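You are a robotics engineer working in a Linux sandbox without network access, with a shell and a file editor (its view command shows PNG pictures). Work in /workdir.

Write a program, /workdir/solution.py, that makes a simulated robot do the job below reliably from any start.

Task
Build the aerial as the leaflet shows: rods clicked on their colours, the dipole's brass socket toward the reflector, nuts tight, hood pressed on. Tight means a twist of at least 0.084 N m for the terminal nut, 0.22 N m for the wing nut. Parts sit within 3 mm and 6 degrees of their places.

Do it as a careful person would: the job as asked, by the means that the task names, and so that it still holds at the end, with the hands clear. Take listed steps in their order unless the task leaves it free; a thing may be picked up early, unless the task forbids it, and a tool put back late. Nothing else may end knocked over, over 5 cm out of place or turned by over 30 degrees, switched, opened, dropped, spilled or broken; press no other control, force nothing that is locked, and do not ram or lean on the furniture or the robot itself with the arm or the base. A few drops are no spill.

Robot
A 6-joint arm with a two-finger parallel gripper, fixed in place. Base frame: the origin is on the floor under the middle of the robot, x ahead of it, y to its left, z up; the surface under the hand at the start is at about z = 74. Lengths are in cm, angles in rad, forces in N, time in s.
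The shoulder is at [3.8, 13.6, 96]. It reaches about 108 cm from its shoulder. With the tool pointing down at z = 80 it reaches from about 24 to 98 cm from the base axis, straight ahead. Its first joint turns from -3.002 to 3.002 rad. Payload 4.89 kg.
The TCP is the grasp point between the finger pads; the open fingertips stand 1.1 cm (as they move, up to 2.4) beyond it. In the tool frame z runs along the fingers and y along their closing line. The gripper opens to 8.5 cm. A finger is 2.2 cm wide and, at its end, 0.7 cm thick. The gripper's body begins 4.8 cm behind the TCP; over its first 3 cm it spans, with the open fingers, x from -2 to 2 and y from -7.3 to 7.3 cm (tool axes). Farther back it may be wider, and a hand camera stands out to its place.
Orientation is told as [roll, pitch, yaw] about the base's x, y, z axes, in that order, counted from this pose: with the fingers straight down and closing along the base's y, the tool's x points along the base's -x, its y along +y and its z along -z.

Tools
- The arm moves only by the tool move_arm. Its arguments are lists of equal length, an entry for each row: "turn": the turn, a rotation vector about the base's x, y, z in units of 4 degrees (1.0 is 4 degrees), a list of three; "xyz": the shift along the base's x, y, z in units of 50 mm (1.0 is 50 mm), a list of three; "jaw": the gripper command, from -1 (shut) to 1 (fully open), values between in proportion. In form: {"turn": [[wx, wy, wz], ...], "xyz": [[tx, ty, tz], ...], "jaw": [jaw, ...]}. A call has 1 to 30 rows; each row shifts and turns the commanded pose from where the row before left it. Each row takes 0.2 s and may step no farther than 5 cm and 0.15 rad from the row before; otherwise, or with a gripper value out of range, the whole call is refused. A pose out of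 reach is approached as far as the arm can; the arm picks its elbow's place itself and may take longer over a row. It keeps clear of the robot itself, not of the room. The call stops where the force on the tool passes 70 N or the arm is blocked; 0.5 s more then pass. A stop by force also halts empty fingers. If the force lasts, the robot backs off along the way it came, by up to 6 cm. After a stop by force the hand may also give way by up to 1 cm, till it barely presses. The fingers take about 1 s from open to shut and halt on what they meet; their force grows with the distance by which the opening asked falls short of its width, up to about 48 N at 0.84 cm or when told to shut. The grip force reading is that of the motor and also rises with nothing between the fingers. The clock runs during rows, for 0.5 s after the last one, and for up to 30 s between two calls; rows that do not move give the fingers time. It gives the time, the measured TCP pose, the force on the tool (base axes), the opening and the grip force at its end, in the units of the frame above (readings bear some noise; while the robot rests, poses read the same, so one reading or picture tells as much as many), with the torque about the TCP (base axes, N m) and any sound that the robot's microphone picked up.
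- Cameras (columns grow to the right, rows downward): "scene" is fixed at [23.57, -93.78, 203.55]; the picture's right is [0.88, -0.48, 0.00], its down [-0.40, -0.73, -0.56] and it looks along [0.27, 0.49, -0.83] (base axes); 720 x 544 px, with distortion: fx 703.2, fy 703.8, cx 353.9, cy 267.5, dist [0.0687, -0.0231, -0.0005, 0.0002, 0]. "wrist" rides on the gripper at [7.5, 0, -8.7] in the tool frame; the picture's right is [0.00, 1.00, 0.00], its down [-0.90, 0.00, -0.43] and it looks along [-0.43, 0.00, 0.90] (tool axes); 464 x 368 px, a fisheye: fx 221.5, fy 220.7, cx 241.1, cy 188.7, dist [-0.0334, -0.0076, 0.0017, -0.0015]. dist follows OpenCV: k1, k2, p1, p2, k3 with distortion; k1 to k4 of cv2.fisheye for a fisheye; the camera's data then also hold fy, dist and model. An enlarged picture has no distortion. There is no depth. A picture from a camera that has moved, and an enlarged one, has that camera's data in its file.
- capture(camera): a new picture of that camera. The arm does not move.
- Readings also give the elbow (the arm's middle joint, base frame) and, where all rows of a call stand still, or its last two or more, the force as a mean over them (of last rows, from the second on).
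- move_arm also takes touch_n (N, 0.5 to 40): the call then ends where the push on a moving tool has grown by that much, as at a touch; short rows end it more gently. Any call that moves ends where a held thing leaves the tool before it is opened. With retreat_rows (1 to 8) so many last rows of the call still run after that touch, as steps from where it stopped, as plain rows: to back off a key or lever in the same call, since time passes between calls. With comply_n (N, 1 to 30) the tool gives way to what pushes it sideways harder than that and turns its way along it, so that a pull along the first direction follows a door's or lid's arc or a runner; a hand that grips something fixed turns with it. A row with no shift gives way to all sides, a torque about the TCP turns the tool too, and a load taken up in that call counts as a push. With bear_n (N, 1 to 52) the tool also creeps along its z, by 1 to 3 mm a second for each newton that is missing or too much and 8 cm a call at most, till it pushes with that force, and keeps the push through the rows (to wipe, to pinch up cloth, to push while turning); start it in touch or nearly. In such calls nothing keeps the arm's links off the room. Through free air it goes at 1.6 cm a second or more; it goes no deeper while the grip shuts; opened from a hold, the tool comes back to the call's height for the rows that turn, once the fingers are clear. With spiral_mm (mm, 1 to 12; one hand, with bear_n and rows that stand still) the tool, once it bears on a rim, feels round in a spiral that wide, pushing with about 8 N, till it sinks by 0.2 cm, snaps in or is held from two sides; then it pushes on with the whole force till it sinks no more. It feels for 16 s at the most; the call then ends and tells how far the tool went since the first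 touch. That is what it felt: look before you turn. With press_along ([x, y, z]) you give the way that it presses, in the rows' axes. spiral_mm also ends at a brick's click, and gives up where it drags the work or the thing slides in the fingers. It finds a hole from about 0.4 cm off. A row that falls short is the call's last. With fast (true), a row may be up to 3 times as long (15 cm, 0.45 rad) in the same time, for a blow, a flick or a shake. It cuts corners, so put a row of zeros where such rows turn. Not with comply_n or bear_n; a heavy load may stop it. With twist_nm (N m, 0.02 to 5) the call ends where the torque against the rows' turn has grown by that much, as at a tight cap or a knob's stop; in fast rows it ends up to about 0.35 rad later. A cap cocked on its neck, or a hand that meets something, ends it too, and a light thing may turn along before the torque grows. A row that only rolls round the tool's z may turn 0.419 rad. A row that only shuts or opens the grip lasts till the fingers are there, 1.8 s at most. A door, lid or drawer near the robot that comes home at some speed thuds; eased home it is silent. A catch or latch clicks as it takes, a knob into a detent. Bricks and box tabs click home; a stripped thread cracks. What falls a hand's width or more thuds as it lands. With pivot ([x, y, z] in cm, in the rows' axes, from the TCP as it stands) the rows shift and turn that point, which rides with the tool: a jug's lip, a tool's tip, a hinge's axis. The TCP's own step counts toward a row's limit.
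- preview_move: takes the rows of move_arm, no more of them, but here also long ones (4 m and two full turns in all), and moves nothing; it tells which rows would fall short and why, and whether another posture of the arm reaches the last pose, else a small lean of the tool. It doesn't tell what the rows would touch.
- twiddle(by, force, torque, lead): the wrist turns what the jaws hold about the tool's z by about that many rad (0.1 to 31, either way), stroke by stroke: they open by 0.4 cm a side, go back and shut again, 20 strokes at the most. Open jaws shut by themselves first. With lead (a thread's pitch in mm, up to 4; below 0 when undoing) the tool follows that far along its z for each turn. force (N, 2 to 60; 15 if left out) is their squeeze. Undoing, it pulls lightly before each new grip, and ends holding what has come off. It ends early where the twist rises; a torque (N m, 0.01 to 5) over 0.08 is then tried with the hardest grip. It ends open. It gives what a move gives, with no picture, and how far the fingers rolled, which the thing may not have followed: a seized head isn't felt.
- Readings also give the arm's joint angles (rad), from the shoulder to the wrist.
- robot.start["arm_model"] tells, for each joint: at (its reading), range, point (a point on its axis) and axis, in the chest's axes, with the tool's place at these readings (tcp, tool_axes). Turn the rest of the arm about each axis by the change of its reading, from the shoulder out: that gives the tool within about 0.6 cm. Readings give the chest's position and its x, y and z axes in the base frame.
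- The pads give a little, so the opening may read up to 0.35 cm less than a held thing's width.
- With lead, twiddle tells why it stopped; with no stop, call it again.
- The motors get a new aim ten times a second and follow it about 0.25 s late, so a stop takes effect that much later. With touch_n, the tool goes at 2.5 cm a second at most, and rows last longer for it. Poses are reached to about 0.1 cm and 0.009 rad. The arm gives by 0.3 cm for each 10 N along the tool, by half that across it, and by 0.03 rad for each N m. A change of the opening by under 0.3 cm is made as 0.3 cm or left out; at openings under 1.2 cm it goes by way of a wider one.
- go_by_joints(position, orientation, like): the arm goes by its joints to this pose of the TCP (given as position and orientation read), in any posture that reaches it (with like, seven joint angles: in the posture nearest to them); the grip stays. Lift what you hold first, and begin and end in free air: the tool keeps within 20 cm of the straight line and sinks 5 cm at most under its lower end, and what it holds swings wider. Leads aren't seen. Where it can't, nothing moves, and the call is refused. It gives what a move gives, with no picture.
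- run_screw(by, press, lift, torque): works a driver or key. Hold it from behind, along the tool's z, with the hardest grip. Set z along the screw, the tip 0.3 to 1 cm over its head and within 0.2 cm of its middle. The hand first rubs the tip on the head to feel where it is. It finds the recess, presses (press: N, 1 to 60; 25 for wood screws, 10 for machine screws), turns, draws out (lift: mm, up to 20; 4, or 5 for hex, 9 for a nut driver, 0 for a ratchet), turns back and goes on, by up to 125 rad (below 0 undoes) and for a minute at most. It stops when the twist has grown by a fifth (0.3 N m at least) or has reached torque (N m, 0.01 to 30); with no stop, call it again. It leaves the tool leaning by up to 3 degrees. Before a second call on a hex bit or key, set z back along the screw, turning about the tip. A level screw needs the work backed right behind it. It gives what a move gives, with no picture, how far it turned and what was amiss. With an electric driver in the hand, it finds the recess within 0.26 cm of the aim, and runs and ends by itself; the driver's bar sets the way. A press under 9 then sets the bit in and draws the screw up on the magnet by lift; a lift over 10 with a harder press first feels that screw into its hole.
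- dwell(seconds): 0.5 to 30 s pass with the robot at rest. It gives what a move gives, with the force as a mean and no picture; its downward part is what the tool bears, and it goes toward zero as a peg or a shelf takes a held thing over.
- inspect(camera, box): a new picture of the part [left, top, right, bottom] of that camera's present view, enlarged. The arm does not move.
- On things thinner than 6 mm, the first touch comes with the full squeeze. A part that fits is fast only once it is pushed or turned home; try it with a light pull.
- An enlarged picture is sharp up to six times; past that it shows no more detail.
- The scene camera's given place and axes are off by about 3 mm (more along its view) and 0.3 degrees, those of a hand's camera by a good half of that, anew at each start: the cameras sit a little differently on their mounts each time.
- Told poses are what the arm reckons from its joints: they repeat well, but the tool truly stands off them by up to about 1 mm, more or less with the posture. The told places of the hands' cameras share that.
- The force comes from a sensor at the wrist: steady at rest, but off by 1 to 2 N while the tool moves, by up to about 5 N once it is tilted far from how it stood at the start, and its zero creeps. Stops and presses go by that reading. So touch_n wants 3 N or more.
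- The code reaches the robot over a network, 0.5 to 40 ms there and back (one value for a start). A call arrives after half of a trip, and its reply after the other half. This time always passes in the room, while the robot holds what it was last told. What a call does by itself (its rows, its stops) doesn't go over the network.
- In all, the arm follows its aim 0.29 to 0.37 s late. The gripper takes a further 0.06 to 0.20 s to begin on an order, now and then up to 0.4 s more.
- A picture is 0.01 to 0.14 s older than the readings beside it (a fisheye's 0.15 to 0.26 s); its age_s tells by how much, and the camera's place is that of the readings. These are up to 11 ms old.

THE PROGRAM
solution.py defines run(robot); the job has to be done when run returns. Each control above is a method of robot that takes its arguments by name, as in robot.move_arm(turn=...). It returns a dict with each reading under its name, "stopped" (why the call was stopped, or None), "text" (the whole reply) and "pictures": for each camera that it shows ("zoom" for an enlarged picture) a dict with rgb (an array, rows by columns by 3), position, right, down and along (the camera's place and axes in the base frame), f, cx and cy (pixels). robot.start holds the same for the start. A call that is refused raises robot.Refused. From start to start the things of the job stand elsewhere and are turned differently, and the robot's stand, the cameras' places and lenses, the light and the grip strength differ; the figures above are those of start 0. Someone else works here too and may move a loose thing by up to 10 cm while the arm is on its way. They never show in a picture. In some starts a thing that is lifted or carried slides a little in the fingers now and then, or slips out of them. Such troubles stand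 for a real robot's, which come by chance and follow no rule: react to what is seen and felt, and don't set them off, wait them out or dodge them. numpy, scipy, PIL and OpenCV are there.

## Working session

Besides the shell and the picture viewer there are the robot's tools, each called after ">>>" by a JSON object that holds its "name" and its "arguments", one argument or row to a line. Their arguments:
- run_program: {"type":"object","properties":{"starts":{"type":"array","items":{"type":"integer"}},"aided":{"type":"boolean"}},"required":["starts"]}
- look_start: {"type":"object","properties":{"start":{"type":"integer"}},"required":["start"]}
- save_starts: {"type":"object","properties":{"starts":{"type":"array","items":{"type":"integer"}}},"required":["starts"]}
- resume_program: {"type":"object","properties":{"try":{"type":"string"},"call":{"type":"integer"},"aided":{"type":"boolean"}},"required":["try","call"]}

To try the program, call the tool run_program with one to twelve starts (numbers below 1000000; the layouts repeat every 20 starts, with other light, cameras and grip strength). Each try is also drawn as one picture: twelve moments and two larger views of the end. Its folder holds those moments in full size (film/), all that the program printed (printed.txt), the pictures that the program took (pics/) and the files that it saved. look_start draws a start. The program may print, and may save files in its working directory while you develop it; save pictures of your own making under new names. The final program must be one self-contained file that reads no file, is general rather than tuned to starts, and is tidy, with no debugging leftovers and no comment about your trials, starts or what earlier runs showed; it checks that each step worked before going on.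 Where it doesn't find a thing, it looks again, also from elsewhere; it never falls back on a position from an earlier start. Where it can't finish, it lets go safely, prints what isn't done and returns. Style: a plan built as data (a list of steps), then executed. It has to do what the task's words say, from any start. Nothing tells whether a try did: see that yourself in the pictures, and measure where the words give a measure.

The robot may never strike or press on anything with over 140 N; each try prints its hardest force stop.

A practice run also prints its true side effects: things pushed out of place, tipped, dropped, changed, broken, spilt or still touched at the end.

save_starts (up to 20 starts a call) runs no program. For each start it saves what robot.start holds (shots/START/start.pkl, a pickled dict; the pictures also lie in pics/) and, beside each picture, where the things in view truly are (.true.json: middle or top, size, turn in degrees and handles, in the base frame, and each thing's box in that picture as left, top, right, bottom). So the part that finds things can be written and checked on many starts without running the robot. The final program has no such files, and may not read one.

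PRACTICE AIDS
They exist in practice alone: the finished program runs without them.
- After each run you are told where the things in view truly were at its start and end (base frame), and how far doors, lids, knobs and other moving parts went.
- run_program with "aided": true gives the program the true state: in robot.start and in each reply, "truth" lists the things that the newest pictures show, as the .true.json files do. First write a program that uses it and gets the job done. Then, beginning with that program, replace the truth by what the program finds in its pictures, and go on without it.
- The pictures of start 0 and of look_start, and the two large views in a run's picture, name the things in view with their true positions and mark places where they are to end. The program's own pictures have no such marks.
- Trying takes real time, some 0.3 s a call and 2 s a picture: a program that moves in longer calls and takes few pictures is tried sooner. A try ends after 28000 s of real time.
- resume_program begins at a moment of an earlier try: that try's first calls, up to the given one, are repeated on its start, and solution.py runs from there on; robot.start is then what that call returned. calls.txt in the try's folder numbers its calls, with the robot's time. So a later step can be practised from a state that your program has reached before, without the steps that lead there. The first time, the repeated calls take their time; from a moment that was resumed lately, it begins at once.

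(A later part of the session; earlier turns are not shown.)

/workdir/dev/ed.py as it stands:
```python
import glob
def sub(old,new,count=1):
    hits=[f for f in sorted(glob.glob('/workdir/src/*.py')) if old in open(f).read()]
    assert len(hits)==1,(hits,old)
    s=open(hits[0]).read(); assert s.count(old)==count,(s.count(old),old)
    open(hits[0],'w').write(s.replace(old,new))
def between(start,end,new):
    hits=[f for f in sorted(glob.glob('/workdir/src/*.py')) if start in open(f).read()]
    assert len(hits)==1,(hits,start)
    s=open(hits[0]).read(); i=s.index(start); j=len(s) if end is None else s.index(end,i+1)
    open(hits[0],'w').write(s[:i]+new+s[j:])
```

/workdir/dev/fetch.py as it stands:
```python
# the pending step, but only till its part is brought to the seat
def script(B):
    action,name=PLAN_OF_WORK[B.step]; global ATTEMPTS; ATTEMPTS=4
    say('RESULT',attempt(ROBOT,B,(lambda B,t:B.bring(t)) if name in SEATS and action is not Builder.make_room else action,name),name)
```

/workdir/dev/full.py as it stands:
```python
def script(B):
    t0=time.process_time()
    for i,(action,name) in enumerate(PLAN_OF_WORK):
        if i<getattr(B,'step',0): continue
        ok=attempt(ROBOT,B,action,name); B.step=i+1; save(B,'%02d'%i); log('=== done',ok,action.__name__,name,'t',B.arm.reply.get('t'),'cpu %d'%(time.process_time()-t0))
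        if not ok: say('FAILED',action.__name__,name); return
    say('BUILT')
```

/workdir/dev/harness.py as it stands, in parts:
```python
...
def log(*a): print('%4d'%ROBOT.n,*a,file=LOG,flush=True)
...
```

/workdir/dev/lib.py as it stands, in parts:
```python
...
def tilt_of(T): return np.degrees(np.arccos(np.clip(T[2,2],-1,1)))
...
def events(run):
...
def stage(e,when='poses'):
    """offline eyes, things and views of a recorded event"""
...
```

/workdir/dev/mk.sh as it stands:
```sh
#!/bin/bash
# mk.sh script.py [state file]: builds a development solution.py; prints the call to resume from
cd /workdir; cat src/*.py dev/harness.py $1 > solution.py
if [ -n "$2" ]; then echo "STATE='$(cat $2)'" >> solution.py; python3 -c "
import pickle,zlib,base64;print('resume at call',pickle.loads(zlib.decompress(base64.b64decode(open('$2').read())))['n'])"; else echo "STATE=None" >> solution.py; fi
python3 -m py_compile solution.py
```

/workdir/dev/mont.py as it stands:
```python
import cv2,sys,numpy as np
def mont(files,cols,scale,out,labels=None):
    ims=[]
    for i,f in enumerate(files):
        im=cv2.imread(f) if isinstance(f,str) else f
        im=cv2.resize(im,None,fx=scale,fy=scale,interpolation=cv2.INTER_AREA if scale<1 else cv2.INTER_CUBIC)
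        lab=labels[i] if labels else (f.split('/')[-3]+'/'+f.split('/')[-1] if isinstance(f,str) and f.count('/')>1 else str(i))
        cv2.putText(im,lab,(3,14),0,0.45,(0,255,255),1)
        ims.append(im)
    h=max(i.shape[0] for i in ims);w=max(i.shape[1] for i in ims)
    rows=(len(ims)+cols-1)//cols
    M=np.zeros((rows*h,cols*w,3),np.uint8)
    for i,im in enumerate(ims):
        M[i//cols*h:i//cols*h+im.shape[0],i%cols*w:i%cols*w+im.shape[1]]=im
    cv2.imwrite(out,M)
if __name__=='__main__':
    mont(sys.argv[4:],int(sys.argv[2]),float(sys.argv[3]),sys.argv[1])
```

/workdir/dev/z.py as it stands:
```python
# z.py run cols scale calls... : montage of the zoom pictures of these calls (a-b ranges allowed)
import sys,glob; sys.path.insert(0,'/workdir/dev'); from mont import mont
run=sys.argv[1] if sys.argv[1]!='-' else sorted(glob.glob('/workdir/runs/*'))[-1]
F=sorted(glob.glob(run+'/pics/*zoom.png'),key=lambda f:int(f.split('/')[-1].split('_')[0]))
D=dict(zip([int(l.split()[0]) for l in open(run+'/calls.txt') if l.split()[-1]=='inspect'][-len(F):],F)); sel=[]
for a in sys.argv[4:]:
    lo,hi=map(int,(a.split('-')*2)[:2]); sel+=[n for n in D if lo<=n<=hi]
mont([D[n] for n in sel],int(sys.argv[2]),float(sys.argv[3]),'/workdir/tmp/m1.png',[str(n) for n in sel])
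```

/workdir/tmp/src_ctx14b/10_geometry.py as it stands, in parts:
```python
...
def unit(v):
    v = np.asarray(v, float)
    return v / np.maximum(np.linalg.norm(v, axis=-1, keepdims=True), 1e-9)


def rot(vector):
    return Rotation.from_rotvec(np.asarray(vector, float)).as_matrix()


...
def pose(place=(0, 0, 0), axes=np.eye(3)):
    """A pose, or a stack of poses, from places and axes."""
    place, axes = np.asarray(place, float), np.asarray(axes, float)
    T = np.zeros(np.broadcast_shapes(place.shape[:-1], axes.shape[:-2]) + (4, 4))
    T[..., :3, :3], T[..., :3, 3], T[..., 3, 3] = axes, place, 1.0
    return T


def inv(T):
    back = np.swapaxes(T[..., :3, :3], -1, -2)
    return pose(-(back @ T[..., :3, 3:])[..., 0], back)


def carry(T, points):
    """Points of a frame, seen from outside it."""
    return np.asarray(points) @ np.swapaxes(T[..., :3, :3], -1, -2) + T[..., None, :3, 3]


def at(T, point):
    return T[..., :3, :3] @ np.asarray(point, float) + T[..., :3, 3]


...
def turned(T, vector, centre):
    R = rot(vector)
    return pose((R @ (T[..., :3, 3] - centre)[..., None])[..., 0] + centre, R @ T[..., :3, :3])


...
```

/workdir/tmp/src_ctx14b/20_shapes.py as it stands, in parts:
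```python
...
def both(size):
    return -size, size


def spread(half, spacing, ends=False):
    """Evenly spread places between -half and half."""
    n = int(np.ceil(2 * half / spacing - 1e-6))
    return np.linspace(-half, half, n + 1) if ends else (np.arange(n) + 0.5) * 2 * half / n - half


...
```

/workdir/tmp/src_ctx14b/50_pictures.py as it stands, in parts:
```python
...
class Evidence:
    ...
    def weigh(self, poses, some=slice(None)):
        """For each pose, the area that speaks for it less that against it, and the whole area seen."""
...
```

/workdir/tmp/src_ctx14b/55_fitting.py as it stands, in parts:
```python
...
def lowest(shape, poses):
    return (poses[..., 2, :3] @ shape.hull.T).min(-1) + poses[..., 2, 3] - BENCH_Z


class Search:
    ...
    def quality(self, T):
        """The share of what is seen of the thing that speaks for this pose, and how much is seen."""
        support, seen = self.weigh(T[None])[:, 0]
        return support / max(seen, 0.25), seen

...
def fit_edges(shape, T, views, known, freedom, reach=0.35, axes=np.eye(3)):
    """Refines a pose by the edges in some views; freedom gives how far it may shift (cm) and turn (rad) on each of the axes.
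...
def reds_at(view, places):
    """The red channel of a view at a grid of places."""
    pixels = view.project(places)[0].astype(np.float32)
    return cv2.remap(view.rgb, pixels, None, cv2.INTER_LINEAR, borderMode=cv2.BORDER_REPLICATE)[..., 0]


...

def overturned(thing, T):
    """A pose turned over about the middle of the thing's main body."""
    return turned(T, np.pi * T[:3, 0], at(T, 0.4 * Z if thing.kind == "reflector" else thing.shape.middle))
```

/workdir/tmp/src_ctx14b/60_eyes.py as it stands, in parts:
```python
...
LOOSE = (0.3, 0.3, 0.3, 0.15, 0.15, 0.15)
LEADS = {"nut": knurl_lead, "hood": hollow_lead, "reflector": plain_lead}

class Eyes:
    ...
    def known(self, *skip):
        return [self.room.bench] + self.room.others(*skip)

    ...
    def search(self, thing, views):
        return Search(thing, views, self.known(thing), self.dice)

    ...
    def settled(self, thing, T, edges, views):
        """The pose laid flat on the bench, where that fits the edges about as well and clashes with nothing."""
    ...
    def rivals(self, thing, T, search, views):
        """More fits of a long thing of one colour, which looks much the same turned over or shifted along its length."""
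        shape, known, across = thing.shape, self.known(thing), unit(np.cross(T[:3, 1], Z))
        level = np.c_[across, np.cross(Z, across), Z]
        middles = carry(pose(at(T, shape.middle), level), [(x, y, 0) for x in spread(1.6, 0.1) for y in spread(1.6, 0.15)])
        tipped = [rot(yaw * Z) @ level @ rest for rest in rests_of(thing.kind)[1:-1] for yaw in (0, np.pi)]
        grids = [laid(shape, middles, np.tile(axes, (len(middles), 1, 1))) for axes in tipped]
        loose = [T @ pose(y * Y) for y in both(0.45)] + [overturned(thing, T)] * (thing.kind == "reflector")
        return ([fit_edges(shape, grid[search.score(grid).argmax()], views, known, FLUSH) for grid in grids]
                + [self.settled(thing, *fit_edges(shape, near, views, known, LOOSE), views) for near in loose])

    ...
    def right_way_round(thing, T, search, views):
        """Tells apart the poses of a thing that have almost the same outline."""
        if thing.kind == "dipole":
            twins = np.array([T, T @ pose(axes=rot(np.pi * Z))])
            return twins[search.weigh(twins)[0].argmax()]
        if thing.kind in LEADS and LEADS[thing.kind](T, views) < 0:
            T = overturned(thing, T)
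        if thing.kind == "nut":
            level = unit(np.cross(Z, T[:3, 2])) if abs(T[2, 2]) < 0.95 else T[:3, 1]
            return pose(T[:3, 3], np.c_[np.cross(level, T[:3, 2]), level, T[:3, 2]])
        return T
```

```bash
cd /workdir && cat > tmp/e1.py <<'P'
exec(open('/workdir/dev/ed.py').read())
sub('''    return turned(T, np.pi * T[:3, 0], at(T, 0.4 * Z if thing.kind == "reflector" else thing.shape.middle))''','''    return turned(T, np.pi * T[:3, 0], at(T, {"reflector": 0.4 * Z, "dipole": 0.85 * Z}.get(thing.kind, thing.shape.middle)))''')
sub(''' + [overturned(thing, T)] * (thing.kind == "reflector")''',''' + [overturned(thing, T)]''')
P
python3 tmp/e1.py && cat > dev/t92.py <<'P'
# margin of the recorded dipole pose over its overturned rival, and the studs' brightness: t92.py part parts
exec(open('/workdir/dev/lib.py').read())
np.set_printoptions(precision=2,suppress=True,linewidth=200)
runs=sorted(os.path.dirname(f) for f in glob.glob('runs/*/events.pkl'))
for run in runs[int(sys.argv[1])::int(sys.argv[2])]:
    try: EV=[e for e in events(run) if e['what']=='study' and e['name']=='dipole' and e['result'] and None not in e['files']][:3]
    except Exception as x: continue
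    for e in EV:
        E,TH,V=stage(e,'after'); t=TH['dipole']; wide,close=V[0::2],V[1::2]; views=close+wide; S=E.search(t,views); T=t.pose; known=E.known(t)
        a=E.settled(t,*fit_edges(t.shape,T,views,known,LOOSE),views); b=E.settled(t,*fit_edges(t.shape,overturned(t,T),views,known,LOOSE),views)
        sc=[S.quality(f[0])[0]+f[1] for f in (a,b)]
        print(run[5:],e['n'],'tilt %d %d'%(tilt_of(a[0]),tilt_of(b[0])),'scores %.2f %.2f margin %.2f'%(*sc,sc[0]-sc[1]),'lift %.2f %.2f'%(lowest(t.shape,a[0]),lowest(t.shape,b[0])),flush=True)
P
(timeout 550 python3 dev/t92.py 0 2 > tmp/t92a.txt 2>&1 & timeout 550 python3 dev/t92.py 1 2 > tmp/t92b.txt 2>&1; wait); cat tmp/t92a.txt tmp/t92b.txt | wc -l; cat tmp/t92a.txt tmp/t92b.txt | sort -k10 -g | head -24
```

```text
109
092_start1070 307 tilt 30 151 scores 1.15 1.25 margin -0.10 lift 0.14 0.75
092_start1070 298 tilt 29 151 scores 1.15 1.23 margin -0.08 lift 0.13 0.75
054_start107 630 tilt 0 179 scores 1.05 1.11 margin -0.06 lift -0.00 -0.00
060_start107 637 tilt 0 179 scores 1.09 1.10 margin -0.01 lift 0.00 -0.00
054_start107 642 tilt 179 0 scores 1.09 1.06 margin 0.03 lift -0.00 0.00
054_start109 192 tilt 47 133 scores 1.17 1.11 margin 0.06 lift 0.23 0.12
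091_start1061 259 tilt 0 179 scores 1.29 1.23 margin 0.06 lift -0.01 0.00
077_start1004 351 tilt 12 167 scores 1.21 1.13 margin 0.08 lift 4.97 5.15
044_start74 262 tilt 50 131 scores 1.27 1.18 margin 0.09 lift 0.03 0.00
050_start101 426 tilt 0 179 scores 1.35 1.27 margin 0.09 lift -0.00 -0.01
066_start1017 264 tilt 0 179 scores 1.26 1.17 margin 0.09 lift 1.21 1.05
079_start1030 253 tilt 17 161 scores 1.29 1.20 margin 0.09 lift 0.04 0.29
091_start1063 329 tilt 0 178 scores 1.37 1.28 margin 0.09 lift -0.01 0.00
044_start78 301 tilt 13 167 scores 1.33 1.23 margin 0.10 lift 0.00 0.00
077_start1004 322 tilt 0 179 scores 1.27 1.18 margin 0.10 lift -0.00 -0.01
079_start1034 277 tilt 50 131 scores 1.29 1.19 margin 0.10 lift 0.02 0.00
039_start70 262 tilt 18 161 scores 1.31 1.20 margin 0.11 lift 0.00 0.21
044_start77 286 tilt 0 179 scores 1.27 1.15 margin 0.11 lift 1.22 1.24
045_start76 351 tilt 3 176 scores 1.25 1.13 margin 0.11 lift 0.00 0.00
050_start101 367 tilt 0 179 scores 1.30 1.19 margin 0.11 lift -0.01 0.00
065_start1010 271 tilt 18 161 scores 1.31 1.20 margin 0.11 lift 0.05 0.29
066_start1016 349 tilt 3 176 scores 1.25 1.13 margin 0.11 lift 0.00 0.00
077_start1009 362 tilt 10 173 scores 1.21 1.10 margin 0.11 lift 4.95 5.05
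079_start1033 319 tilt 0 179 scores 1.35 1.24 margin 0.11 lift 0.00 -0.01
```

```bash
cd /workdir && cat > dev/t93.py <<'P'
exec(open('/workdir/dev/lib.py').read())
np.set_printoptions(precision=2,suppress=True,linewidth=200)
def shine(T,view):
    studs=np.array([[(x,y+d,z) for x in spread(0.2,0.1) for d in spread(0.2,0.1) for z in (2.3,2.65,3.0)] for y in both(2.1)])
    return np.log(np.quantile(reds_at(view,carry(T,studs)),0.85,axis=1)+20.0).mean()-np.log(np.median(reds_at(view,carry(T,np.array([[(x,y,2.0) for x in both(1.2) for y in spread(3,0.5)]]))))+20.0)
runs=sorted(os.path.dirname(f) for f in glob.glob('runs/*/events.pkl'))
for run in runs[int(sys.argv[1])::int(sys.argv[2])]:
    try: EV=[e for e in events(run) if e['what']=='study' and e['name']=='dipole' and e['result'] and None not in e['files']][:3]
    except Exception as x: continue
    for e in EV:
        E,TH,V=stage(e,'after'); t=TH['dipole']; close=V[1::2]; T=t.pose
        U=T if T[2,2]>0 else overturned(t,T)
        s=np.array([shine(U,v) for v in close]); f=np.array([unit(at(inv(U),v.eye))[2] for v in close])
        print('%.2f'%np.median(s),run[5:],e['n'],'tilt %d'%tilt_of(T),'shine',s,'facing',f,flush=True)
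P
(timeout 550 python3 dev/t93.py 0 2 > tmp/t92a.txt 2>&1 & timeout 550 python3 dev/t93.py 1 2 > tmp/t92b.txt 2>&1; wait); cat tmp/t92a.txt tmp/t92b.txt | wc -l; cat tmp/t92a.txt tmp/t92b.txt | sort -g | head -22;  cat tmp/t92a.txt tmp/t92b.txt | sort -g | tail -2
```

```text
109
-0.01 054_start107 630 tilt 0 shine [-0.01  0.11 -0.03] facing [0.92 0.89 0.92]
-0.01 054_start107 642 tilt 179 shine [-0.03  0.1  -0.01] facing [0.92 0.87 0.91]
0.01 060_start107 637 tilt 0 shine [ 0.01  0.13 -0.01] facing [0.91 0.87 0.92]
0.05 060_start107 649 tilt 150 shine [0.09 0.05 0.04] facing [0.81 1.   0.88]
0.05 092_start1070 298 tilt 29 shine [0.05 0.11 0.05] facing [0.66 0.62 0.92]
0.10 050_start102 341 tilt 146 shine [0.03 0.1  0.73] facing [0.98 0.85 0.59]
0.10 092_start1070 307 tilt 30 shine [0.05 0.14 0.1 ] facing [0.92 0.62 0.65]
0.48 050_start102 363 tilt 90 shine [0.34 0.48 0.48] facing [ 0.44  0.15 -0.34]
1.10 060_start107 671 tilt 89 shine [0.58 1.1  2.03] facing [-0.33  0.14  0.48]
1.17 077_start1013 393 tilt 9 shine [1.17 1.66 1.09] facing [0.98 0.84 0.81]
1.25 066_start1016 349 tilt 3 shine [0.59 1.25 1.42] facing [0.9  0.89 0.94]
1.28 077_start1013 365 tilt 0 shine [0.56 1.28 1.64] facing [0.92 0.89 0.92]
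1.28 091_start1060 272 tilt 0 shine [1.25 1.7  1.28] facing [0.91 0.88 0.93]
1.29 066_start1013 305 tilt 0 shine [0.64 1.29 1.65] facing [0.92 0.89 0.92]
1.29 069_start1000 466 tilt 0 shine [1.12 1.58 1.29] facing [0.91 0.88 0.93]
1.29 091_start1059 258 tilt 0 shine [0.63 1.29 1.75] facing [0.92 0.87 0.91]
1.30 045_start76 351 tilt 3 shine [0.58 1.3  1.42] facing [0.9  0.89 0.94]
1.32 037_start66 279 tilt 0 shine [1.12 1.61 1.32] facing [0.92 0.88 0.92]
1.32 042_start76 336 tilt 3 shine [0.57 1.32 1.43] facing [0.9  0.89 0.94]
1.32 079_start1031 285 tilt 0 shine [1.76 1.32 0.75] facing [0.91 0.87 0.92]
1.32 092_start1070 260 tilt 17 shine [0.98 1.37 1.32] facing [0.76 0.77 0.97]
1.33 044_start79 255 tilt 0 shine [0.59 1.33 1.7 ] facing [0.92 0.87 0.91]
1.94 044_start74 262 tilt 50 shine [1.94 1.41 2.03] facing [0.44 0.27 0.7 ]
1.97 044_start78 301 tilt 13 shine [1.27 1.97 2.03] facing [0.96 0.8  0.81]
```

```bash
cd /workdir && cat > tmp/e1.py <<'P'
exec(open('/workdir/dev/ed.py').read())
sub(''' + [overturned(thing, T)]
''',''' + [overturned(thing, T)] * (thing.kind == "reflector")
''')
sub('''def overturned(thing, T):''','''def stud_lead(T, views):
    """How much more the top of a dipole than its underside looks like two bright studs on black."""
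    studs = np.array([[(x, y + d, z) for x in spread(0.2, 0.1) for d in spread(0.2, 0.1) for z in (1.45, 1.8, 2.15)] for y in both(2.1)])
    face, lead = np.array([[(x, y, 1.15) for x in both(1.2) for y in spread(3, 0.5)]]), 0.0
    for view, side in itertools.product(views, both(1)):
        bright, dark = (np.log(reds_at(view, carry(T, places * [1, 1, side] + 0.85 * Z)) + 20.0) for places in (studs, face))
        facing = side * unit(at(inv(T), view.eye))[2]
        lead += side * max(facing - 0.5, 0) * (np.quantile(bright, 0.85, axis=1).mean() - np.median(dark) - 0.55)
    return lead


def overturned(thing, T):''')
sub('''"reflector": plain_lead}''','''"reflector": plain_lead, "dipole": stud_lead}''')
sub('''        if thing.kind == "dipole":
            twins = np.array([T, T @ pose(axes=rot(np.pi * Z))])
            return twins[search.weigh(twins)[0].argmax()]
        if thing.kind in LEADS and LEADS[thing.kind](T, views) < 0:
            T = overturned(thing, T)
''','''        if thing.kind in LEADS and LEADS[thing.kind](T, views) < 0:
            T = overturned(thing, T)
        if thing.kind == "dipole":
            twins = np.array([T, T @ pose(axes=rot(np.pi * Z))])
            return twins[search.weigh(twins)[0].argmax()]
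''')
P
python3 tmp/e1.py && cat > dev/t93.py <<'P'
exec(open('/workdir/dev/lib.py').read())
np.set_printoptions(precision=2,suppress=True,linewidth=200)
runs=sorted(os.path.dirname(f) for f in glob.glob('runs/*/events.pkl'))
for run in runs[int(sys.argv[1])::int(sys.argv[2])]:
    try: EV=[e for e in events(run) if e['what']=='study' and e['name']=='dipole' and e['result'] and None not in e['files']][:4]
    except Exception as x: continue
    for e in EV:
        E,TH,V=stage(e,'after'); t=TH['dipole']; close=V[1::2]; T=t.pose
        print('%.2f'%stud_lead(T,close),run[5:],e['n'],'tilt %d'%tilt_of(T),flush=True)
P
(timeout 550 python3 dev/t93.py 0 2 > tmp/t92a.txt 2>&1 & timeout 550 python3 dev/t93.py 1 2 > tmp/t92b.txt 2>&1; wait); cat tmp/t92a.txt tmp/t92b.txt | wc -l; cat tmp/t92a.txt tmp/t92b.txt | sort -g | head -20;  cat tmp/t92a.txt tmp/t92b.txt | sort -g | tail -2; cat dev/at.py
```

```text
114
-0.65 054_start107 630 tilt 0
-0.62 060_start107 637 tilt 0
-0.42 054_start107 663 tilt 13
-0.34 092_start1070 298 tilt 29
-0.33 092_start1070 307 tilt 30
-0.32 092_start1070 316 tilt 30
0.00 050_start102 363 tilt 90
0.00 060_start107 671 tilt 89
0.30 044_start74 262 tilt 50
0.30 066_start1014 257 tilt 49
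0.31 079_start1034 277 tilt 49
0.35 050_start101 404 tilt 46
0.37 037_start69 282 tilt 46
0.37 065_start1009 258 tilt 46
0.37 077_start1009 325 tilt 46
0.39 050_start102 341 tilt 146
0.39 092_start1069 262 tilt 46
0.40 045_start89 257 tilt 45
0.42 054_start109 192 tilt 47
0.56 060_start107 649 tilt 150
1.49 062_start1005 265 tilt 5
1.50 050_start105 398 tilt 5
# at.py run call [script]: builds a dev solution that goes on from the end of the recorded study nearest to that call
exec(open('/workdir/dev/lib.py').read())
import zlib,base64,subprocess
run,n='runs/'+sys.argv[1],int(sys.argv[2])
e=[e for e in events(run) if e['what'] in('study','survey') and e['shots'] and e['shots'][0][0]<=n<=e['shots'][-1][0]+1][0]
calls={int(l.split()[0]):l.split()[-1] for l in open(run+'/calls.txt')}; k=e['shots'][-1][0]
while calls[k]!='move_arm': k-=1
d=max((d for d in map(state_of,glob.glob(run+'/state_*.txt')) if d['n']<=k),key=lambda d:(d['n'],d['own']['step']))
for name,t in d['th'].items(): t.update(pose=e['after'][name],built=name in e['built'],missed=[])
d['a'].update(tool=e['tool'],aim=e['tool'],trust=0,jaw=1.0,load=None,opening=8.53); d['n']=k
open('tmp/state.txt','wb').write(base64.b64encode(zlib.compress(pickle.dumps(d))))
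subprocess.run(['dev/mk.sh',sys.argv[3] if len(sys.argv)>3 else 'dev/fetch.py','tmp/state.txt'])
```

```bash
cd /workdir && timeout 100 python3 dev/at.py 092_start1070 300 dev/full.py
```

```text
resume at call 303
```

>>> {"name": "resume_program", "arguments": {
  "try": "092_start1070",
  "call": 303
}}

```text
start 1070: the program ran to its end; ended at 1418 s after 656 calls; force stops 0; side effects: none; picture: runs/093_start1070/film.png
truly, at the start (base frame, cm): reflector bar middle [70.2, -53.8, 75.0], turned 177.0 degrees; balun board middle [64.3, -26.0, 74.6], turned 159.0 degrees; wing nut middle [35.7, -24.4, 74.7], turned -30.0 degrees; folded dipole middle [47.1, -45.4, 76.8], turned -91.0 degrees; terminal nut middle [46.1, -27.4, 74.6], turned -110.0 degrees; terminal nut middle [48.9, -22.4, 74.6], turned -17.0 degrees; weather hood middle [68.8, -13.8, 75.4], turned 132.0 degrees; director rod middle [46.2, 5.1, 75.0], turned 0.0 degrees; director rod middle [68.7, 22.0, 75.0], turned 146.0 degrees; director rod middle [64.6, 1.1, 75.0], turned 149.0 degrees; director rod middle [58.7, 38.6, 75.0], turned -82.0 degrees; director rod middle [37.4, 0.8, 75.0], turned 170.0 degrees; short batten middle [50.9, -39.0, 75.2], turned -89.0 degrees; narrow board middle [53.3, -51.8, 74.4], turned -90.0 degrees
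truly, at the end (base frame, cm): reflector bar middle [56.3, 7.8, 79.8], turned -90.0 degrees; wing nut middle [56.3, 7.8, 81.7], turned 89.0 degrees; folded dipole middle [56.3, 0.5, 81.0], turned -90.0 degrees; weather hood middle [56.3, 0.0, 83.1], turned 90.0 degrees; director rod middle [56.3, -6.5, 80.3], turned 89.0 degrees; director rod middle [56.3, -12.0, 80.3], turned -90.0 degrees; director rod middle [56.3, -17.5, 80.3], turned -90.0 degrees; director rod middle [56.3, -23.0, 80.3], turned 90.0 degrees; director rod middle [56.3, -28.5, 80.3], turned -90.0 degrees; short batten middle [51.3, -38.3, 75.2], turned -90.0 degrees; narrow board middle [53.3, -51.8, 74.4], turned -90.0 degrees; leaflet middle [89.6, -6.2, 87.3], turned -90.0 degrees
 691 SETBACK the red rod slipped out of the fingers op [2.0, 2.0, 1.12, 1.12]
click_on, red rod: the red rod slipped out of the fingers
 959 BUILT
```

```bash
cd /workdir && cp -r src tmp/src_ctx15 && cat dev/drop.py
```

```text
DICE=np.random.default_rng(); DROPPED=[]
_rows=Arm.rows
def rows(s,poses):
    r=_rows(s,poses); n=len(poses)
    if s.load and getattr(s,'travelling',False) and n>9 and s.load.thing.name not in DROPPED and DICE.random()<(.3 if 'rod' in s.load.thing.name else .7):
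        i=DICE.integers(0,n-7); DROPPED.append(s.load.thing.name); say('DROPPING',s.load.thing.name,'near',f2(poses[i+2][:3,3],0),'lean %d'%lean(poses[i+2]))
        for j in range(i,i+4): r['jaw'][j]=min(s.jaw+.6,1)
        s.late=True
    return r
Arm.rows=rows
_travel=Arm.travel
def travel(s,g):
    s.travelling=True
    try: return _travel(s,g)
    finally: s.travelling=False
Arm.travel=travel
def script(B):
    t0=time.process_time()
    for i,(action,name) in enumerate(PLAN_OF_WORK):
        if i<getattr(B,'step',0): continue
        ok=attempt(ROBOT,B,action,name); B.step=i+1; save(B,'%02d'%i); log('=== done',ok,action.__name__,name,'t',B.arm.reply.get('t'),'cpu %d'%(time.process_time()-t0))
        if not ok: say('FAILED',action.__name__,name); return
    say('BUILT')
```

```bash
cd /workdir && dev/mk.sh dev/drop.py
```

```text
(no output)
```

>>> {"name": "run_program", "arguments": {
  "starts": [200,201,202,203]
}}

```text
start 200: the program ran to its end; ended at 2013 s after 1369 calls; force stops 0; side effects: none; picture: runs/094_start200/film.png
truly, at the start (base frame, cm): reflector bar middle [51.2, -50.9, 75.0], turned -173.0 degrees; balun board middle [73.3, -10.9, 74.6], turned -63.0 degrees; wing nut middle [55.7, -36.3, 74.7], turned 161.0 degrees; folded dipole middle [53.4, -20.0, 76.1], turned -129.0 degrees; terminal nut middle [80.7, -59.1, 74.6], turned -151.0 degrees; terminal nut middle [70.7, -29.0, 74.6], turned -158.0 degrees; weather hood middle [66.8, -51.0, 76.1], turned 162.0 degrees; director rod middle [73.0, 49.0, 75.0], turned 93.0 degrees; director rod middle [77.2, 43.6, 75.0], turned 49.0 degrees; director rod middle [73.6, 6.1, 75.0], turned 92.0 degrees; director rod middle [62.3, 30.6, 75.0], turned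 163.0 degrees; director rod middle [53.7, 5.4, 75.0], turned 56.0 degrees; short batten middle [62.8, -35.0, 75.2], turned -90.0 degrees; narrow board middle [64.2, -47.2, 74.4], turned -93.0 degrees
truly, at the end (base frame, cm): reflector bar middle [66.3, 12.8, 79.8], turned -90.0 degrees; wing nut middle [66.3, 12.8, 81.7], turned -93.0 degrees; folded dipole middle [66.3, 5.5, 81.0], turned -90.0 degrees; weather hood middle [66.3, 5.0, 83.1], turned -90.0 degrees; director rod middle [66.3, -1.5, 80.3], turned -90.0 degrees; director rod middle [66.3, -7.0, 80.3], turned -90.0 degrees; director rod middle [66.3, -12.5, 80.3], turned 90.0 degrees; director rod middle [66.3, -18.0, 80.3], turned 90.0 degrees; director rod middle [66.3, -23.5, 80.3], turned 90.0 degrees; short batten middle [62.8, -35.0, 75.2], turned -90.0 degrees; narrow board middle [64.1, -47.2, 74.4], turned -92.0 degrees; leaflet middle [96.2, -9.2, 87.3], turned -80.0 degrees
ng nut near [52 -34 81] lean 33
 201 SETBACK the wing nut slipped out of the fingers op [3.72, 3.72, 2.85, 2.85]
screw_on, wing nut: the wing nut slipped out of the fingers
 263 DROPPING red rod near [54 -61 81] lean 13
 265 SETBACK the red rod slipped out of the fingers op [0.8, 0.8, 0.0, 0.0]
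screw_on, wing nut: the red rod slipped out of the fingers
 310 SETBACK the fingers did not close on the wing nut as they should op [2.58, 0.84, 2.62, 2.62]
screw_on, wing nut: the fingers did not close on the wing nut as they should
 326 SETBACK the fingers did not close on the wing nut as they should op [2.7, 0.8, 2.62, 2.62]
screw_on, wing nut: the fingers did not close on the wing nut as they should
 342 SETBACK the fingers did not close on the wing nut as they should op [2.7, 0.8, 2.62, 2.62]
screw_on, wing nut: the fingers did not close on the wing nut as they should
 358 SETBACK the fingers did not close on the wing nut as they should op [2.7, 0.8, 2.7, 2.7]
screw_on, wing nut: the fingers did not close on the wing nut as they should
 374 SETBACK the fingers did not close on the wing nut as they should op [2.58, 0.84, 2.62, 2.62]
screw_on, wing nut: the fingers did not close on the wing nut as they should
 504 SETBACK the dipole slipped out of the fingers op [4.22, 3.27, 3.27, 3.27]
click_on, dipole: the dipole slipped out of the fingers
 540 DROPPING dipole near [54 -16 88] lean 0
 542 SETBACK the dipole slipped out of the fingers op [4.22, 4.22, 3.27, 3.27]
click_on, dipole: the dipole slipped out of the fingers
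 610 DROPPING balun near [71 -4 88] lean 0
 612 SETBACK the balun slipped out of the fingers op [1.79, 1.79, 0.95, 0.95]
lay_on, balun: the balun slipped out of the fingers
 671 DROPPING first nut near [62 -29 87] lean 42
 673 SETBACK the first nut slipped out of the fingers op [1.29, 1.29, 0.3, 0.3]
screw_on, first nut: the first nut slipped out of the fingers
 838 DROPPING second nut near [74 -55 87] lean 39
 840 SETBACK the second nut slipped out of the fingers op [1.29, 1.29, 0.34, 0.34]
screw_on, second nut: the second nut slipped out of the fingers
1108 DROPPING orange rod near [69 28 94] lean 0
1110 SETBACK the orange rod slipped out of the fingers op [2.01, 2.01, 1.06, 1.06]
click_on, orange rod: the orange rod slipped out of the fingers
1223 DROPPING yellow rod near [55 27 82] lean 33
1225 SETBACK the yellow rod slipped out of the fingers op [2.55, 2.55, 1.56, 1.56]
click_on, yellow rod: the yellow rod slipped out of the fingers
1369 BUILT

start 201: the program ran to its end; ended at 2402 s after 1593 calls; force stops 0; side effects: none; picture: runs/094_start201/film.png
truly, at the start (base frame, cm): reflector bar middle [56.2, 22.6, 75.0], turned 34.0 degrees; balun board middle [41.8, 13.5, 74.6], turned 137.0 degrees; wing nut middle [82.6, -4.4, 74.7], turned -1.0 degrees; folded dipole middle [83.2, 12.7, 76.1], turned -136.0 degrees; terminal nut middle [38.7, 8.8, 74.6], turned -73.0 degrees; terminal nut middle [58.8, -1.4, 74.6], turned 3.0 degrees; weather hood middle [66.3, -17.2, 75.9], turned -45.0 degrees; director rod middle [32.4, 52.3, 75.0], turned 99.0 degrees; director rod middle [7.3, 65.4, 75.0], turned 107.0 degrees; director rod middle [36.4, 18.6, 75.0], turned 152.0 degrees; director rod middle [4.6, 53.9, 75.0], turned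 -142.0 degrees; director rod middle [24.7, 32.4, 75.0], turned -71.0 degrees; short batten middle [62.1, 5.5, 75.2], turned -45.0 degrees; narrow board middle [73.4, -3.5, 74.4], turned -46.0 degrees
truly, at the end (base frame, cm): reflector bar middle [30.8, 41.7, 79.8], turned 135.0 degrees; wing nut middle [30.8, 41.8, 81.7], turned 102.0 degrees; folded dipole middle [35.9, 36.6, 81.0], turned -45.0 degrees; weather hood middle [36.3, 36.3, 83.1], turned 135.0 degrees; director rod middle [40.9, 31.7, 80.3], turned 135.0 degrees; director rod middle [44.8, 27.8, 80.3], turned -45.0 degrees; director rod middle [48.6, 23.9, 80.3], turned -45.0 degrees; director rod middle [52.5, 20.0, 80.3], turned -45.0 degrees; director rod middle [56.4, 16.1, 80.3], turned 135.0 degrees; short batten middle [62.1, 5.4, 75.2], turned -45.0 degrees; narrow board middle [73.4, -3.5, 74.4], turned -46.0 degrees; leaflet middle [66.8, 51.2, 87.3], turned -40.0 degrees
  90 SETBACK the blue rod has moved op [None, 3.48, 3.48, None]
make_room, reflector: the blue rod has moved
 158 DROPPING reflector near [48 41 88] lean 0
 160 SETBACK the reflector slipped out of the fingers op [1.81, 1.81, 0.97, 0.97]
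lay_on, reflector: the reflector slipped out of the fingers
 365 DROPPING dipole near [56 31 88] lean 0
 367 SETBACK the dipole slipped out of the fingers op [4.21, 4.21, 3.32, 3.32]
click_on, dipole: the dipole slipped out of the fingers
 436 DROPPING balun near [41 23 84] lean 0
 438 SETBACK the balun slipped out of the fingers op [1.81, 1.81, 1.0, 1.0]
lay_on, balun: the balun slipped out of the fingers
 471 SETBACK the balun has moved op [None, 2.27, 2.27, None]
lay_on, balun: the balun has moved
 573 DROPPING first nut near [68 12 88] lean 29
 576 SETBACK the first nut slipped out of the fingers op [1.27, 0.35, 0.35, 0.35]
screw_on, first nut: the first nut slipped out of the fingers
 715 DROPPING second nut near [63 14 88] lean 22
 717 SETBACK the second nut slipped out of the fingers op [1.27, 1.27, 0.35, 0.35]
screw_on, second nut: the second nut slipped out of the fingers
 878 DROPPING hood near [57 19 89] lean 5
 880 SETBACK the hood slipped out of the fingers op [4.21, 4.21, 3.83, 3.83]
click_on, hood: the hood slipped out of the fingers
 991 SETBACK the hood does not stay in its seat op [3.83, 4.91, 4.91, None]
click_on, hood: the hood does not stay in its seat
1044 SETBACK the hood does not stay in its seat op [3.83, 4.91, 4.91, None]
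click_on, hood: the hood does not stay in its seat
1097 SETBACK the hood does not stay in its seat op [3.81, 4.91, 4.91, None]
click_on, hood: the hood does not stay in its seat
1150 SETBACK the hood does not stay in its seat op [3.81, 4.91, 4.91, None]
click_on, hood: the hood does not stay in its seat
1197 SETBACK the fingers did not close on the hood as they should op [5.21, 3.81, 5.21, 5.21]
click_on, hood: the fingers did not close on the hood as they should
1264 DROPPING red rod near [73 19 82] lean 35
1266 SETBACK the red rod slipped out of the fingers op [2.57, 2.57, 1.59, 1.59]
click_on, red rod: the red rod slipped out of the fingers
1356 DROPPING orange rod near [9 66 82] lean 41
1358 SETBACK the orange rod slipped out of the fingers op [2.57, 2.57, 1.59, 1.59]
click_on, orange rod: the orange rod slipped out of the fingers
1593 BUILT

start 202: the program ran to its end; ended at 2177 s after 1463 calls; force stops 0; side effects: none; picture: runs/094_start202/film.png
truly, at the start (base frame, cm): reflector bar middle [43.0, -41.6, 75.0], turned -178.0 degrees; balun board middle [86.3, -29.4, 74.6], turned -152.0 degrees; wing nut middle [47.5, -22.8, 74.7], turned 133.0 degrees; folded dipole middle [62.4, -31.6, 76.1], turned 40.0 degrees; terminal nut middle [49.4, -29.5, 74.6], turned -51.0 degrees; terminal nut middle [51.7, -10.0, 74.6], turned 105.0 degrees; weather hood middle [61.4, -55.3, 75.4], turned 109.0 degrees; director rod middle [46.5, 13.1, 75.0], turned -90.0 degrees; director rod middle [44.7, 24.5, 75.0], turned -93.0 degrees; director rod middle [62.1, 18.4, 75.0], turned 147.0 degrees; director rod middle [54.1, 3.3, 75.0], turned -151.0 degrees; director rod middle [61.8, 45.4, 75.0], turned -125.0 degrees; leaflet middle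 [84.4, 4.0, 87.3], turned -84.0 degrees
truly, at the end (base frame, cm): reflector bar middle [61.3, 14.4, 79.8], turned 89.0 degrees; wing nut middle [61.3, 12.8, 81.7], turned -70.0 degrees; folded dipole middle [61.3, 5.5, 81.0], turned -90.0 degrees; weather hood middle [61.3, 5.0, 83.1], turned -90.0 degrees; director rod middle [61.3, -1.5, 80.3], turned 90.0 degrees; director rod middle [61.3, -7.0, 80.3], turned 90.0 degrees; director rod middle [61.3, -12.5, 80.3], turned -91.0 degrees; director rod middle [61.3, -18.0, 80.3], turned 90.0 degrees; director rod middle [61.3, -23.5, 80.3], turned -90.0 degrees; short batten middle [56.2, -35.1, 75.2], turned -93.0 degrees; narrow board middle [58.3, -46.8, 74.4], turned -90.0 degrees; leaflet middle [84.4, 4.0, 87.3], turned -84.0 degrees
 115 DROPPING yellow rod near [72 34 88] lean 4
 117 SETBACK the yellow rod slipped out of the fingers op [3.01, 3.01, 2.09, 2.09]
make_room, reflector: the yellow rod slipped out of the fingers
 154 DROPPING reflector near [46 -36 88] lean 0
 156 SETBACK the reflector slipped out of the fingers op [1.8, 1.8, 0.95, 0.95]
lay_on, reflector: the reflector slipped out of the fingers
 191 SETBACK the fingers met something on their way to the reflector op [3.53, None, 3.53, 3.53]
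lay_on, reflector: the fingers met something on their way to the reflector
 205 SETBACK the fingers met something on their way to the reflector op [3.56, None, 3.56, 3.56]
lay_on, reflector: the fingers met something on their way to the reflector
 271 DROPPING wing nut near [56 -6 84] lean 0
 273 SETBACK the wing nut slipped out of the fingers op [3.67, 3.67, 2.81, 2.81]
screw_on, wing nut: the wing nut slipped out of the fingers
 317 SETBACK the wing nut slipped out of the fingers op [1.73, 1.73, 0.79, 0.79]
screw_on, wing nut: the wing nut slipped out of the fingers
 472 DROPPING dipole near [76 -37 88] lean 0
 474 SETBACK the dipole slipped out of the fingers op [4.19, 4.19, 3.31, 3.31]
click_on, dipole: the dipole slipped out of the fingers
 589 DROPPING balun near [62 5 99] lean 0
 591 SETBACK the balun slipped out of the fingers op [1.8, 1.8, 0.95, 0.95]
lay_on, balun: the balun slipped out of the fingers
 694 DROPPING first nut near [49 -13 82] lean 29
 696 SETBACK the first nut slipped out of the fingers op [1.28, 1.28, 0.36, 0.36]
screw_on, first nut: the first nut slipped out of the fingers
 858 DROPPING second nut near [50 -30 83] lean 0
 860 SETBACK the second nut slipped out of the fingers op [1.21, 1.21, 0.43, 0.43]
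screw_on, second nut: the second nut slipped out of the fingers
 980 DROPPING hood near [67 -9 89] lean 0
 982 SETBACK the hood slipped out of the fingers op [4.19, 4.19, 3.8, 3.8]
click_on, hood: the hood slipped out of the fingers
1151 DROPPING orange rod near [54 18 94] lean 0
1153 SETBACK the orange rod slipped out of the fingers op [2.0, 2.0, 1.08, 1.08]
click_on, orange rod: the orange rod slipped out of the fingers
1379 DROPPING blue rod near [57 46 82] lean 25
1381 SETBACK the blue rod slipped out of the fingers op [2.56, 2.56, 1.6, 1.6]
click_on, blue rod: the blue rod slipped out of the fingers
1463 BUILT

start 203: the program ran to its end; ended at 2111 s after 1422 calls; force stops 0; side effects: none; picture: runs/094_start203/film.png
truly, at the start (base frame, cm): reflector bar middle [58.3, -15.3, 75.0], turned 1.0 degrees; balun board middle [64.2, -18.2, 74.6], turned 103.0 degrees; wing nut middle [96.2, -26.6, 74.7], turned -54.0 degrees; folded dipole middle [89.4, 10.0, 76.1], turned -4.0 degrees; terminal nut middle [95.5, 5.7, 74.6], turned 45.0 degrees; terminal nut middle [89.7, -5.0, 74.6], turned -137.0 degrees; weather hood middle [75.9, -27.8, 76.2], turned 38.0 degrees; director rod middle [66.9, 23.4, 75.0], turned -60.0 degrees; director rod middle [89.2, 34.4, 75.0], turned 165.0 degrees; director rod middle [79.6, 24.7, 75.6], turned -24.0 degrees; director rod middle [63.6, 69.6, 75.0], turned 92.0 degrees; director rod middle [67.2, 37.2, 75.0], turned -104.0 degrees; short batten middle [77.8, -10.0, 75.2], turned -90.0 degrees
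truly, at the end (base frame, cm): reflector bar middle [81.3, 37.7, 79.8], turned 90.0 degrees; wing nut middle [81.3, 37.8, 81.7], turned -76.0 degrees; folded dipole middle [81.3, 30.5, 81.0], turned -90.0 degrees; weather hood middle [81.3, 30.0, 83.1], turned -90.0 degrees; director rod middle [81.3, 23.5, 80.3], turned 90.0 degrees; director rod middle [81.3, 18.0, 80.3], turned -89.0 degrees; director rod middle [81.3, 12.5, 80.3], turned -91.0 degrees; director rod middle [81.3, 7.0, 80.3], turned -90.0 degrees; director rod middle [81.3, 1.5, 80.3], turned -90.0 degrees; short batten middle [77.8, -10.0, 75.2], turned -90.0 degrees; narrow board middle [77.3, -25.8, 74.4], turned -93.0 degrees; leaflet middle [113.2, 23.3, 87.3], turned -81.0 degrees
  93 DROPPING orange rod near [68 8 88] lean 46
  96 SETBACK the orange rod slipped out of the fingers op [2.55, 1.56, 1.56, 1.56]
make_room, reflector: the orange rod slipped out of the fingers
 155 DROPPING reflector near [63 -8 88] lean 0
 157 SETBACK the reflector slipped out of the fingers op [1.79, 1.79, 0.95, 0.95]
lay_on, reflector: the reflector slipped out of the fingers
 355 DROPPING dipole near [86 26 88] lean 0
 357 SETBACK the dipole slipped out of the fingers op [4.22, 4.22, 3.31, 3.31]
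click_on, dipole: the dipole slipped out of the fingers
 497 DROPPING balun near [77 3 88] lean 0
 499 SETBACK the balun slipped out of the fingers op [1.79, 1.79, 0.95, 0.95]
lay_on, balun: the balun slipped out of the fingers
 557 DROPPING first nut near [86 -7 81] lean 47
 559 SETBACK the first nut slipped out of the fingers op [1.29, 1.29, 0.34, 0.34]
screw_on, first nut: the first nut slipped out of the fingers
 603 SETBACK the first nut slipped out of the fingers op [1.22, 0.3, 0.3, 0.3]
screw_on, first nut: the first nut slipped out of the fingers
 647 SETBACK the first nut slipped out of the fingers op [1.67, 1.67, 0.87, 0.87]
screw_on, first nut: the first nut slipped out of the fingers
 786 DROPPING second nut near [78 -5 88] lean 0
 788 SETBACK the second nut slipped out of the fingers op [1.29, 1.29, 0.3, 0.3]
screw_on, second nut: the second nut slipped out of the fingers
 930 DROPPING hood near [81 -17 89] lean 0
 932 SETBACK the hood slipped out of the fingers op [4.22, 4.22, 3.8, 3.8]
click_on, hood: the hood slipped out of the fingers
1294 SETBACK the fingers did not close on the blue rod as they should op [3.04, 1.1, 3.04, 3.04]
click_on, blue rod: the fingers did not close on the blue rod as they should
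1319 DROPPING blue rod near [66 29 88] lean 39
1322 SETBACK the blue rod slipped out of the fingers op [2.55, 1.6, 1.6, 1.6]
click_on, blue rod: the blue rod slipped out of the fingers
1422 BUILT
```

```bash
cd /workdir && awk '$1>=150 && $1<=275' runs/094_start202/log.txt | cut -c1-210; timeout 100 python3 dev/z.py runs/094_start202 6 0.5 180-262
```

```text
 154   gripped 1.8
 154 DROPPING reflector near [46 -36 88] lean 0
 156 SETBACK the reflector slipped out of the fingers op [1.8, 1.8, 0.95, 0.95]
 177 identify missing []
 186 study reflector True [45.2 -41.5 74.9] tilt 89 lift -0.01 
 186 pick reflector w2.52 lean 34/54 hold [-1.78 0.00 1.19] out [-0.0 1.0 1.4] to [61.3 12.9 80.0] tilt 0
 190     move_arm {'touch_n': 5} 9 p [45.86 -41.48 79.13] F [0.0 0.1 2.0] M [-0.04 -0.07 -0.02] op 3.53 stopped in row 4: touch 
 191 SETBACK the fingers met something on their way to the reflector op [3.53, None, 3.53, 3.53]
 200 study reflector True [45.2 -41.5 74.9] tilt 89 lift -0.02 
 200 pick reflector w2.52 lean 34/54 hold [-1.78 0.00 1.19] out [0.9 0.3 1.3] to [61.3 12.9 80.0] tilt 0
 204     move_arm {'touch_n': 5} 9 p [45.91 -41.48 79.10] F [-0.3 -0.1 2.0] M [-0.04 -0.20 -0.02] op 3.56 stopped in row 4: touch 
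 205 SETBACK the fingers met something on their way to the reflector op [3.56, None, 3.56, 3.56]
 214 study reflector True [44.8 -41.4 74.9] tilt 89 lift -0.03 
 214 pick reflector w2.52 lean 29/59 hold [-1.66 -0.00 1.52] out [1.1 -0.3 1.3] to [61.3 12.9 80.0] tilt 0
 221   gripped 2.56
 224   in_hand reflector near [-0.00 -0.03 -0.00][-0.0 0.0 -0.0] 0.25 far [-0.16 -0.02 -0.20][0.0 0.3 -0.0] 0.45 
 226     move_arm {'touch_n': 5} 12 p [61.38 15.11 81.04] F [-0.2 -1.9 1.0] M [0.11 -0.03 0.02] op 2.56 stopped in row 4: touch 
 228     move_arm {'bear_n': 8, 'spiral_mm': 4, 'press_along': [0, 0, -1]} 10 p [61.28 15.44 79.04] F [0.1 -1.6 1.8] M [0.19 0.01 -0.05] op 2.56 stopped in row 10: it sank and bears again, or is held from two s
 231   brought reflector [0.32 0.06 -0.02]
 234 === done True lay_on reflector t 322.8 cpu 53
 243 study wing nut True [47.6 -22.7 74.7] tilt 90 lift 0.00 
 243 pick wing nut w3.70 lean 10/51 hold [0.16 -0.00 1.89] out [0.0 0.0 3.0] to [44.8 -19.6 74.3] tilt 28
 249   gripped 3.73
 251   in_hand wing nut near [0.15 0.01 0.00][-0.0 -0.0 0.0] 0.59 far [0.22 0.04 -0.11][0.0 -1.4 -0.0] 0.59 
 253     move_arm {'touch_n': 3} 8 p [44.57 -18.74 76.53] F [0.3 -2.1 0.6] M [0.13 0.02 0.00] op 3.73 stopped in row 8: touch 
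 265 study wing nut True [44.8 -19.4 74.8] tilt 0 lift -0.00 
 265 pick wing nut w3.70 lean 0/0 hold [-0.00 -0.00 2.10] out [-0.0 0.0 3.0] to [61.3 12.9 80.8] tilt 0
 271   gripped 3.67
 271 DROPPING wing nut near [56 -6 84] lean 0
 273 SETBACK the wing nut slipped out of the fingers op [3.67, 3.67, 2.81, 2.81]
```

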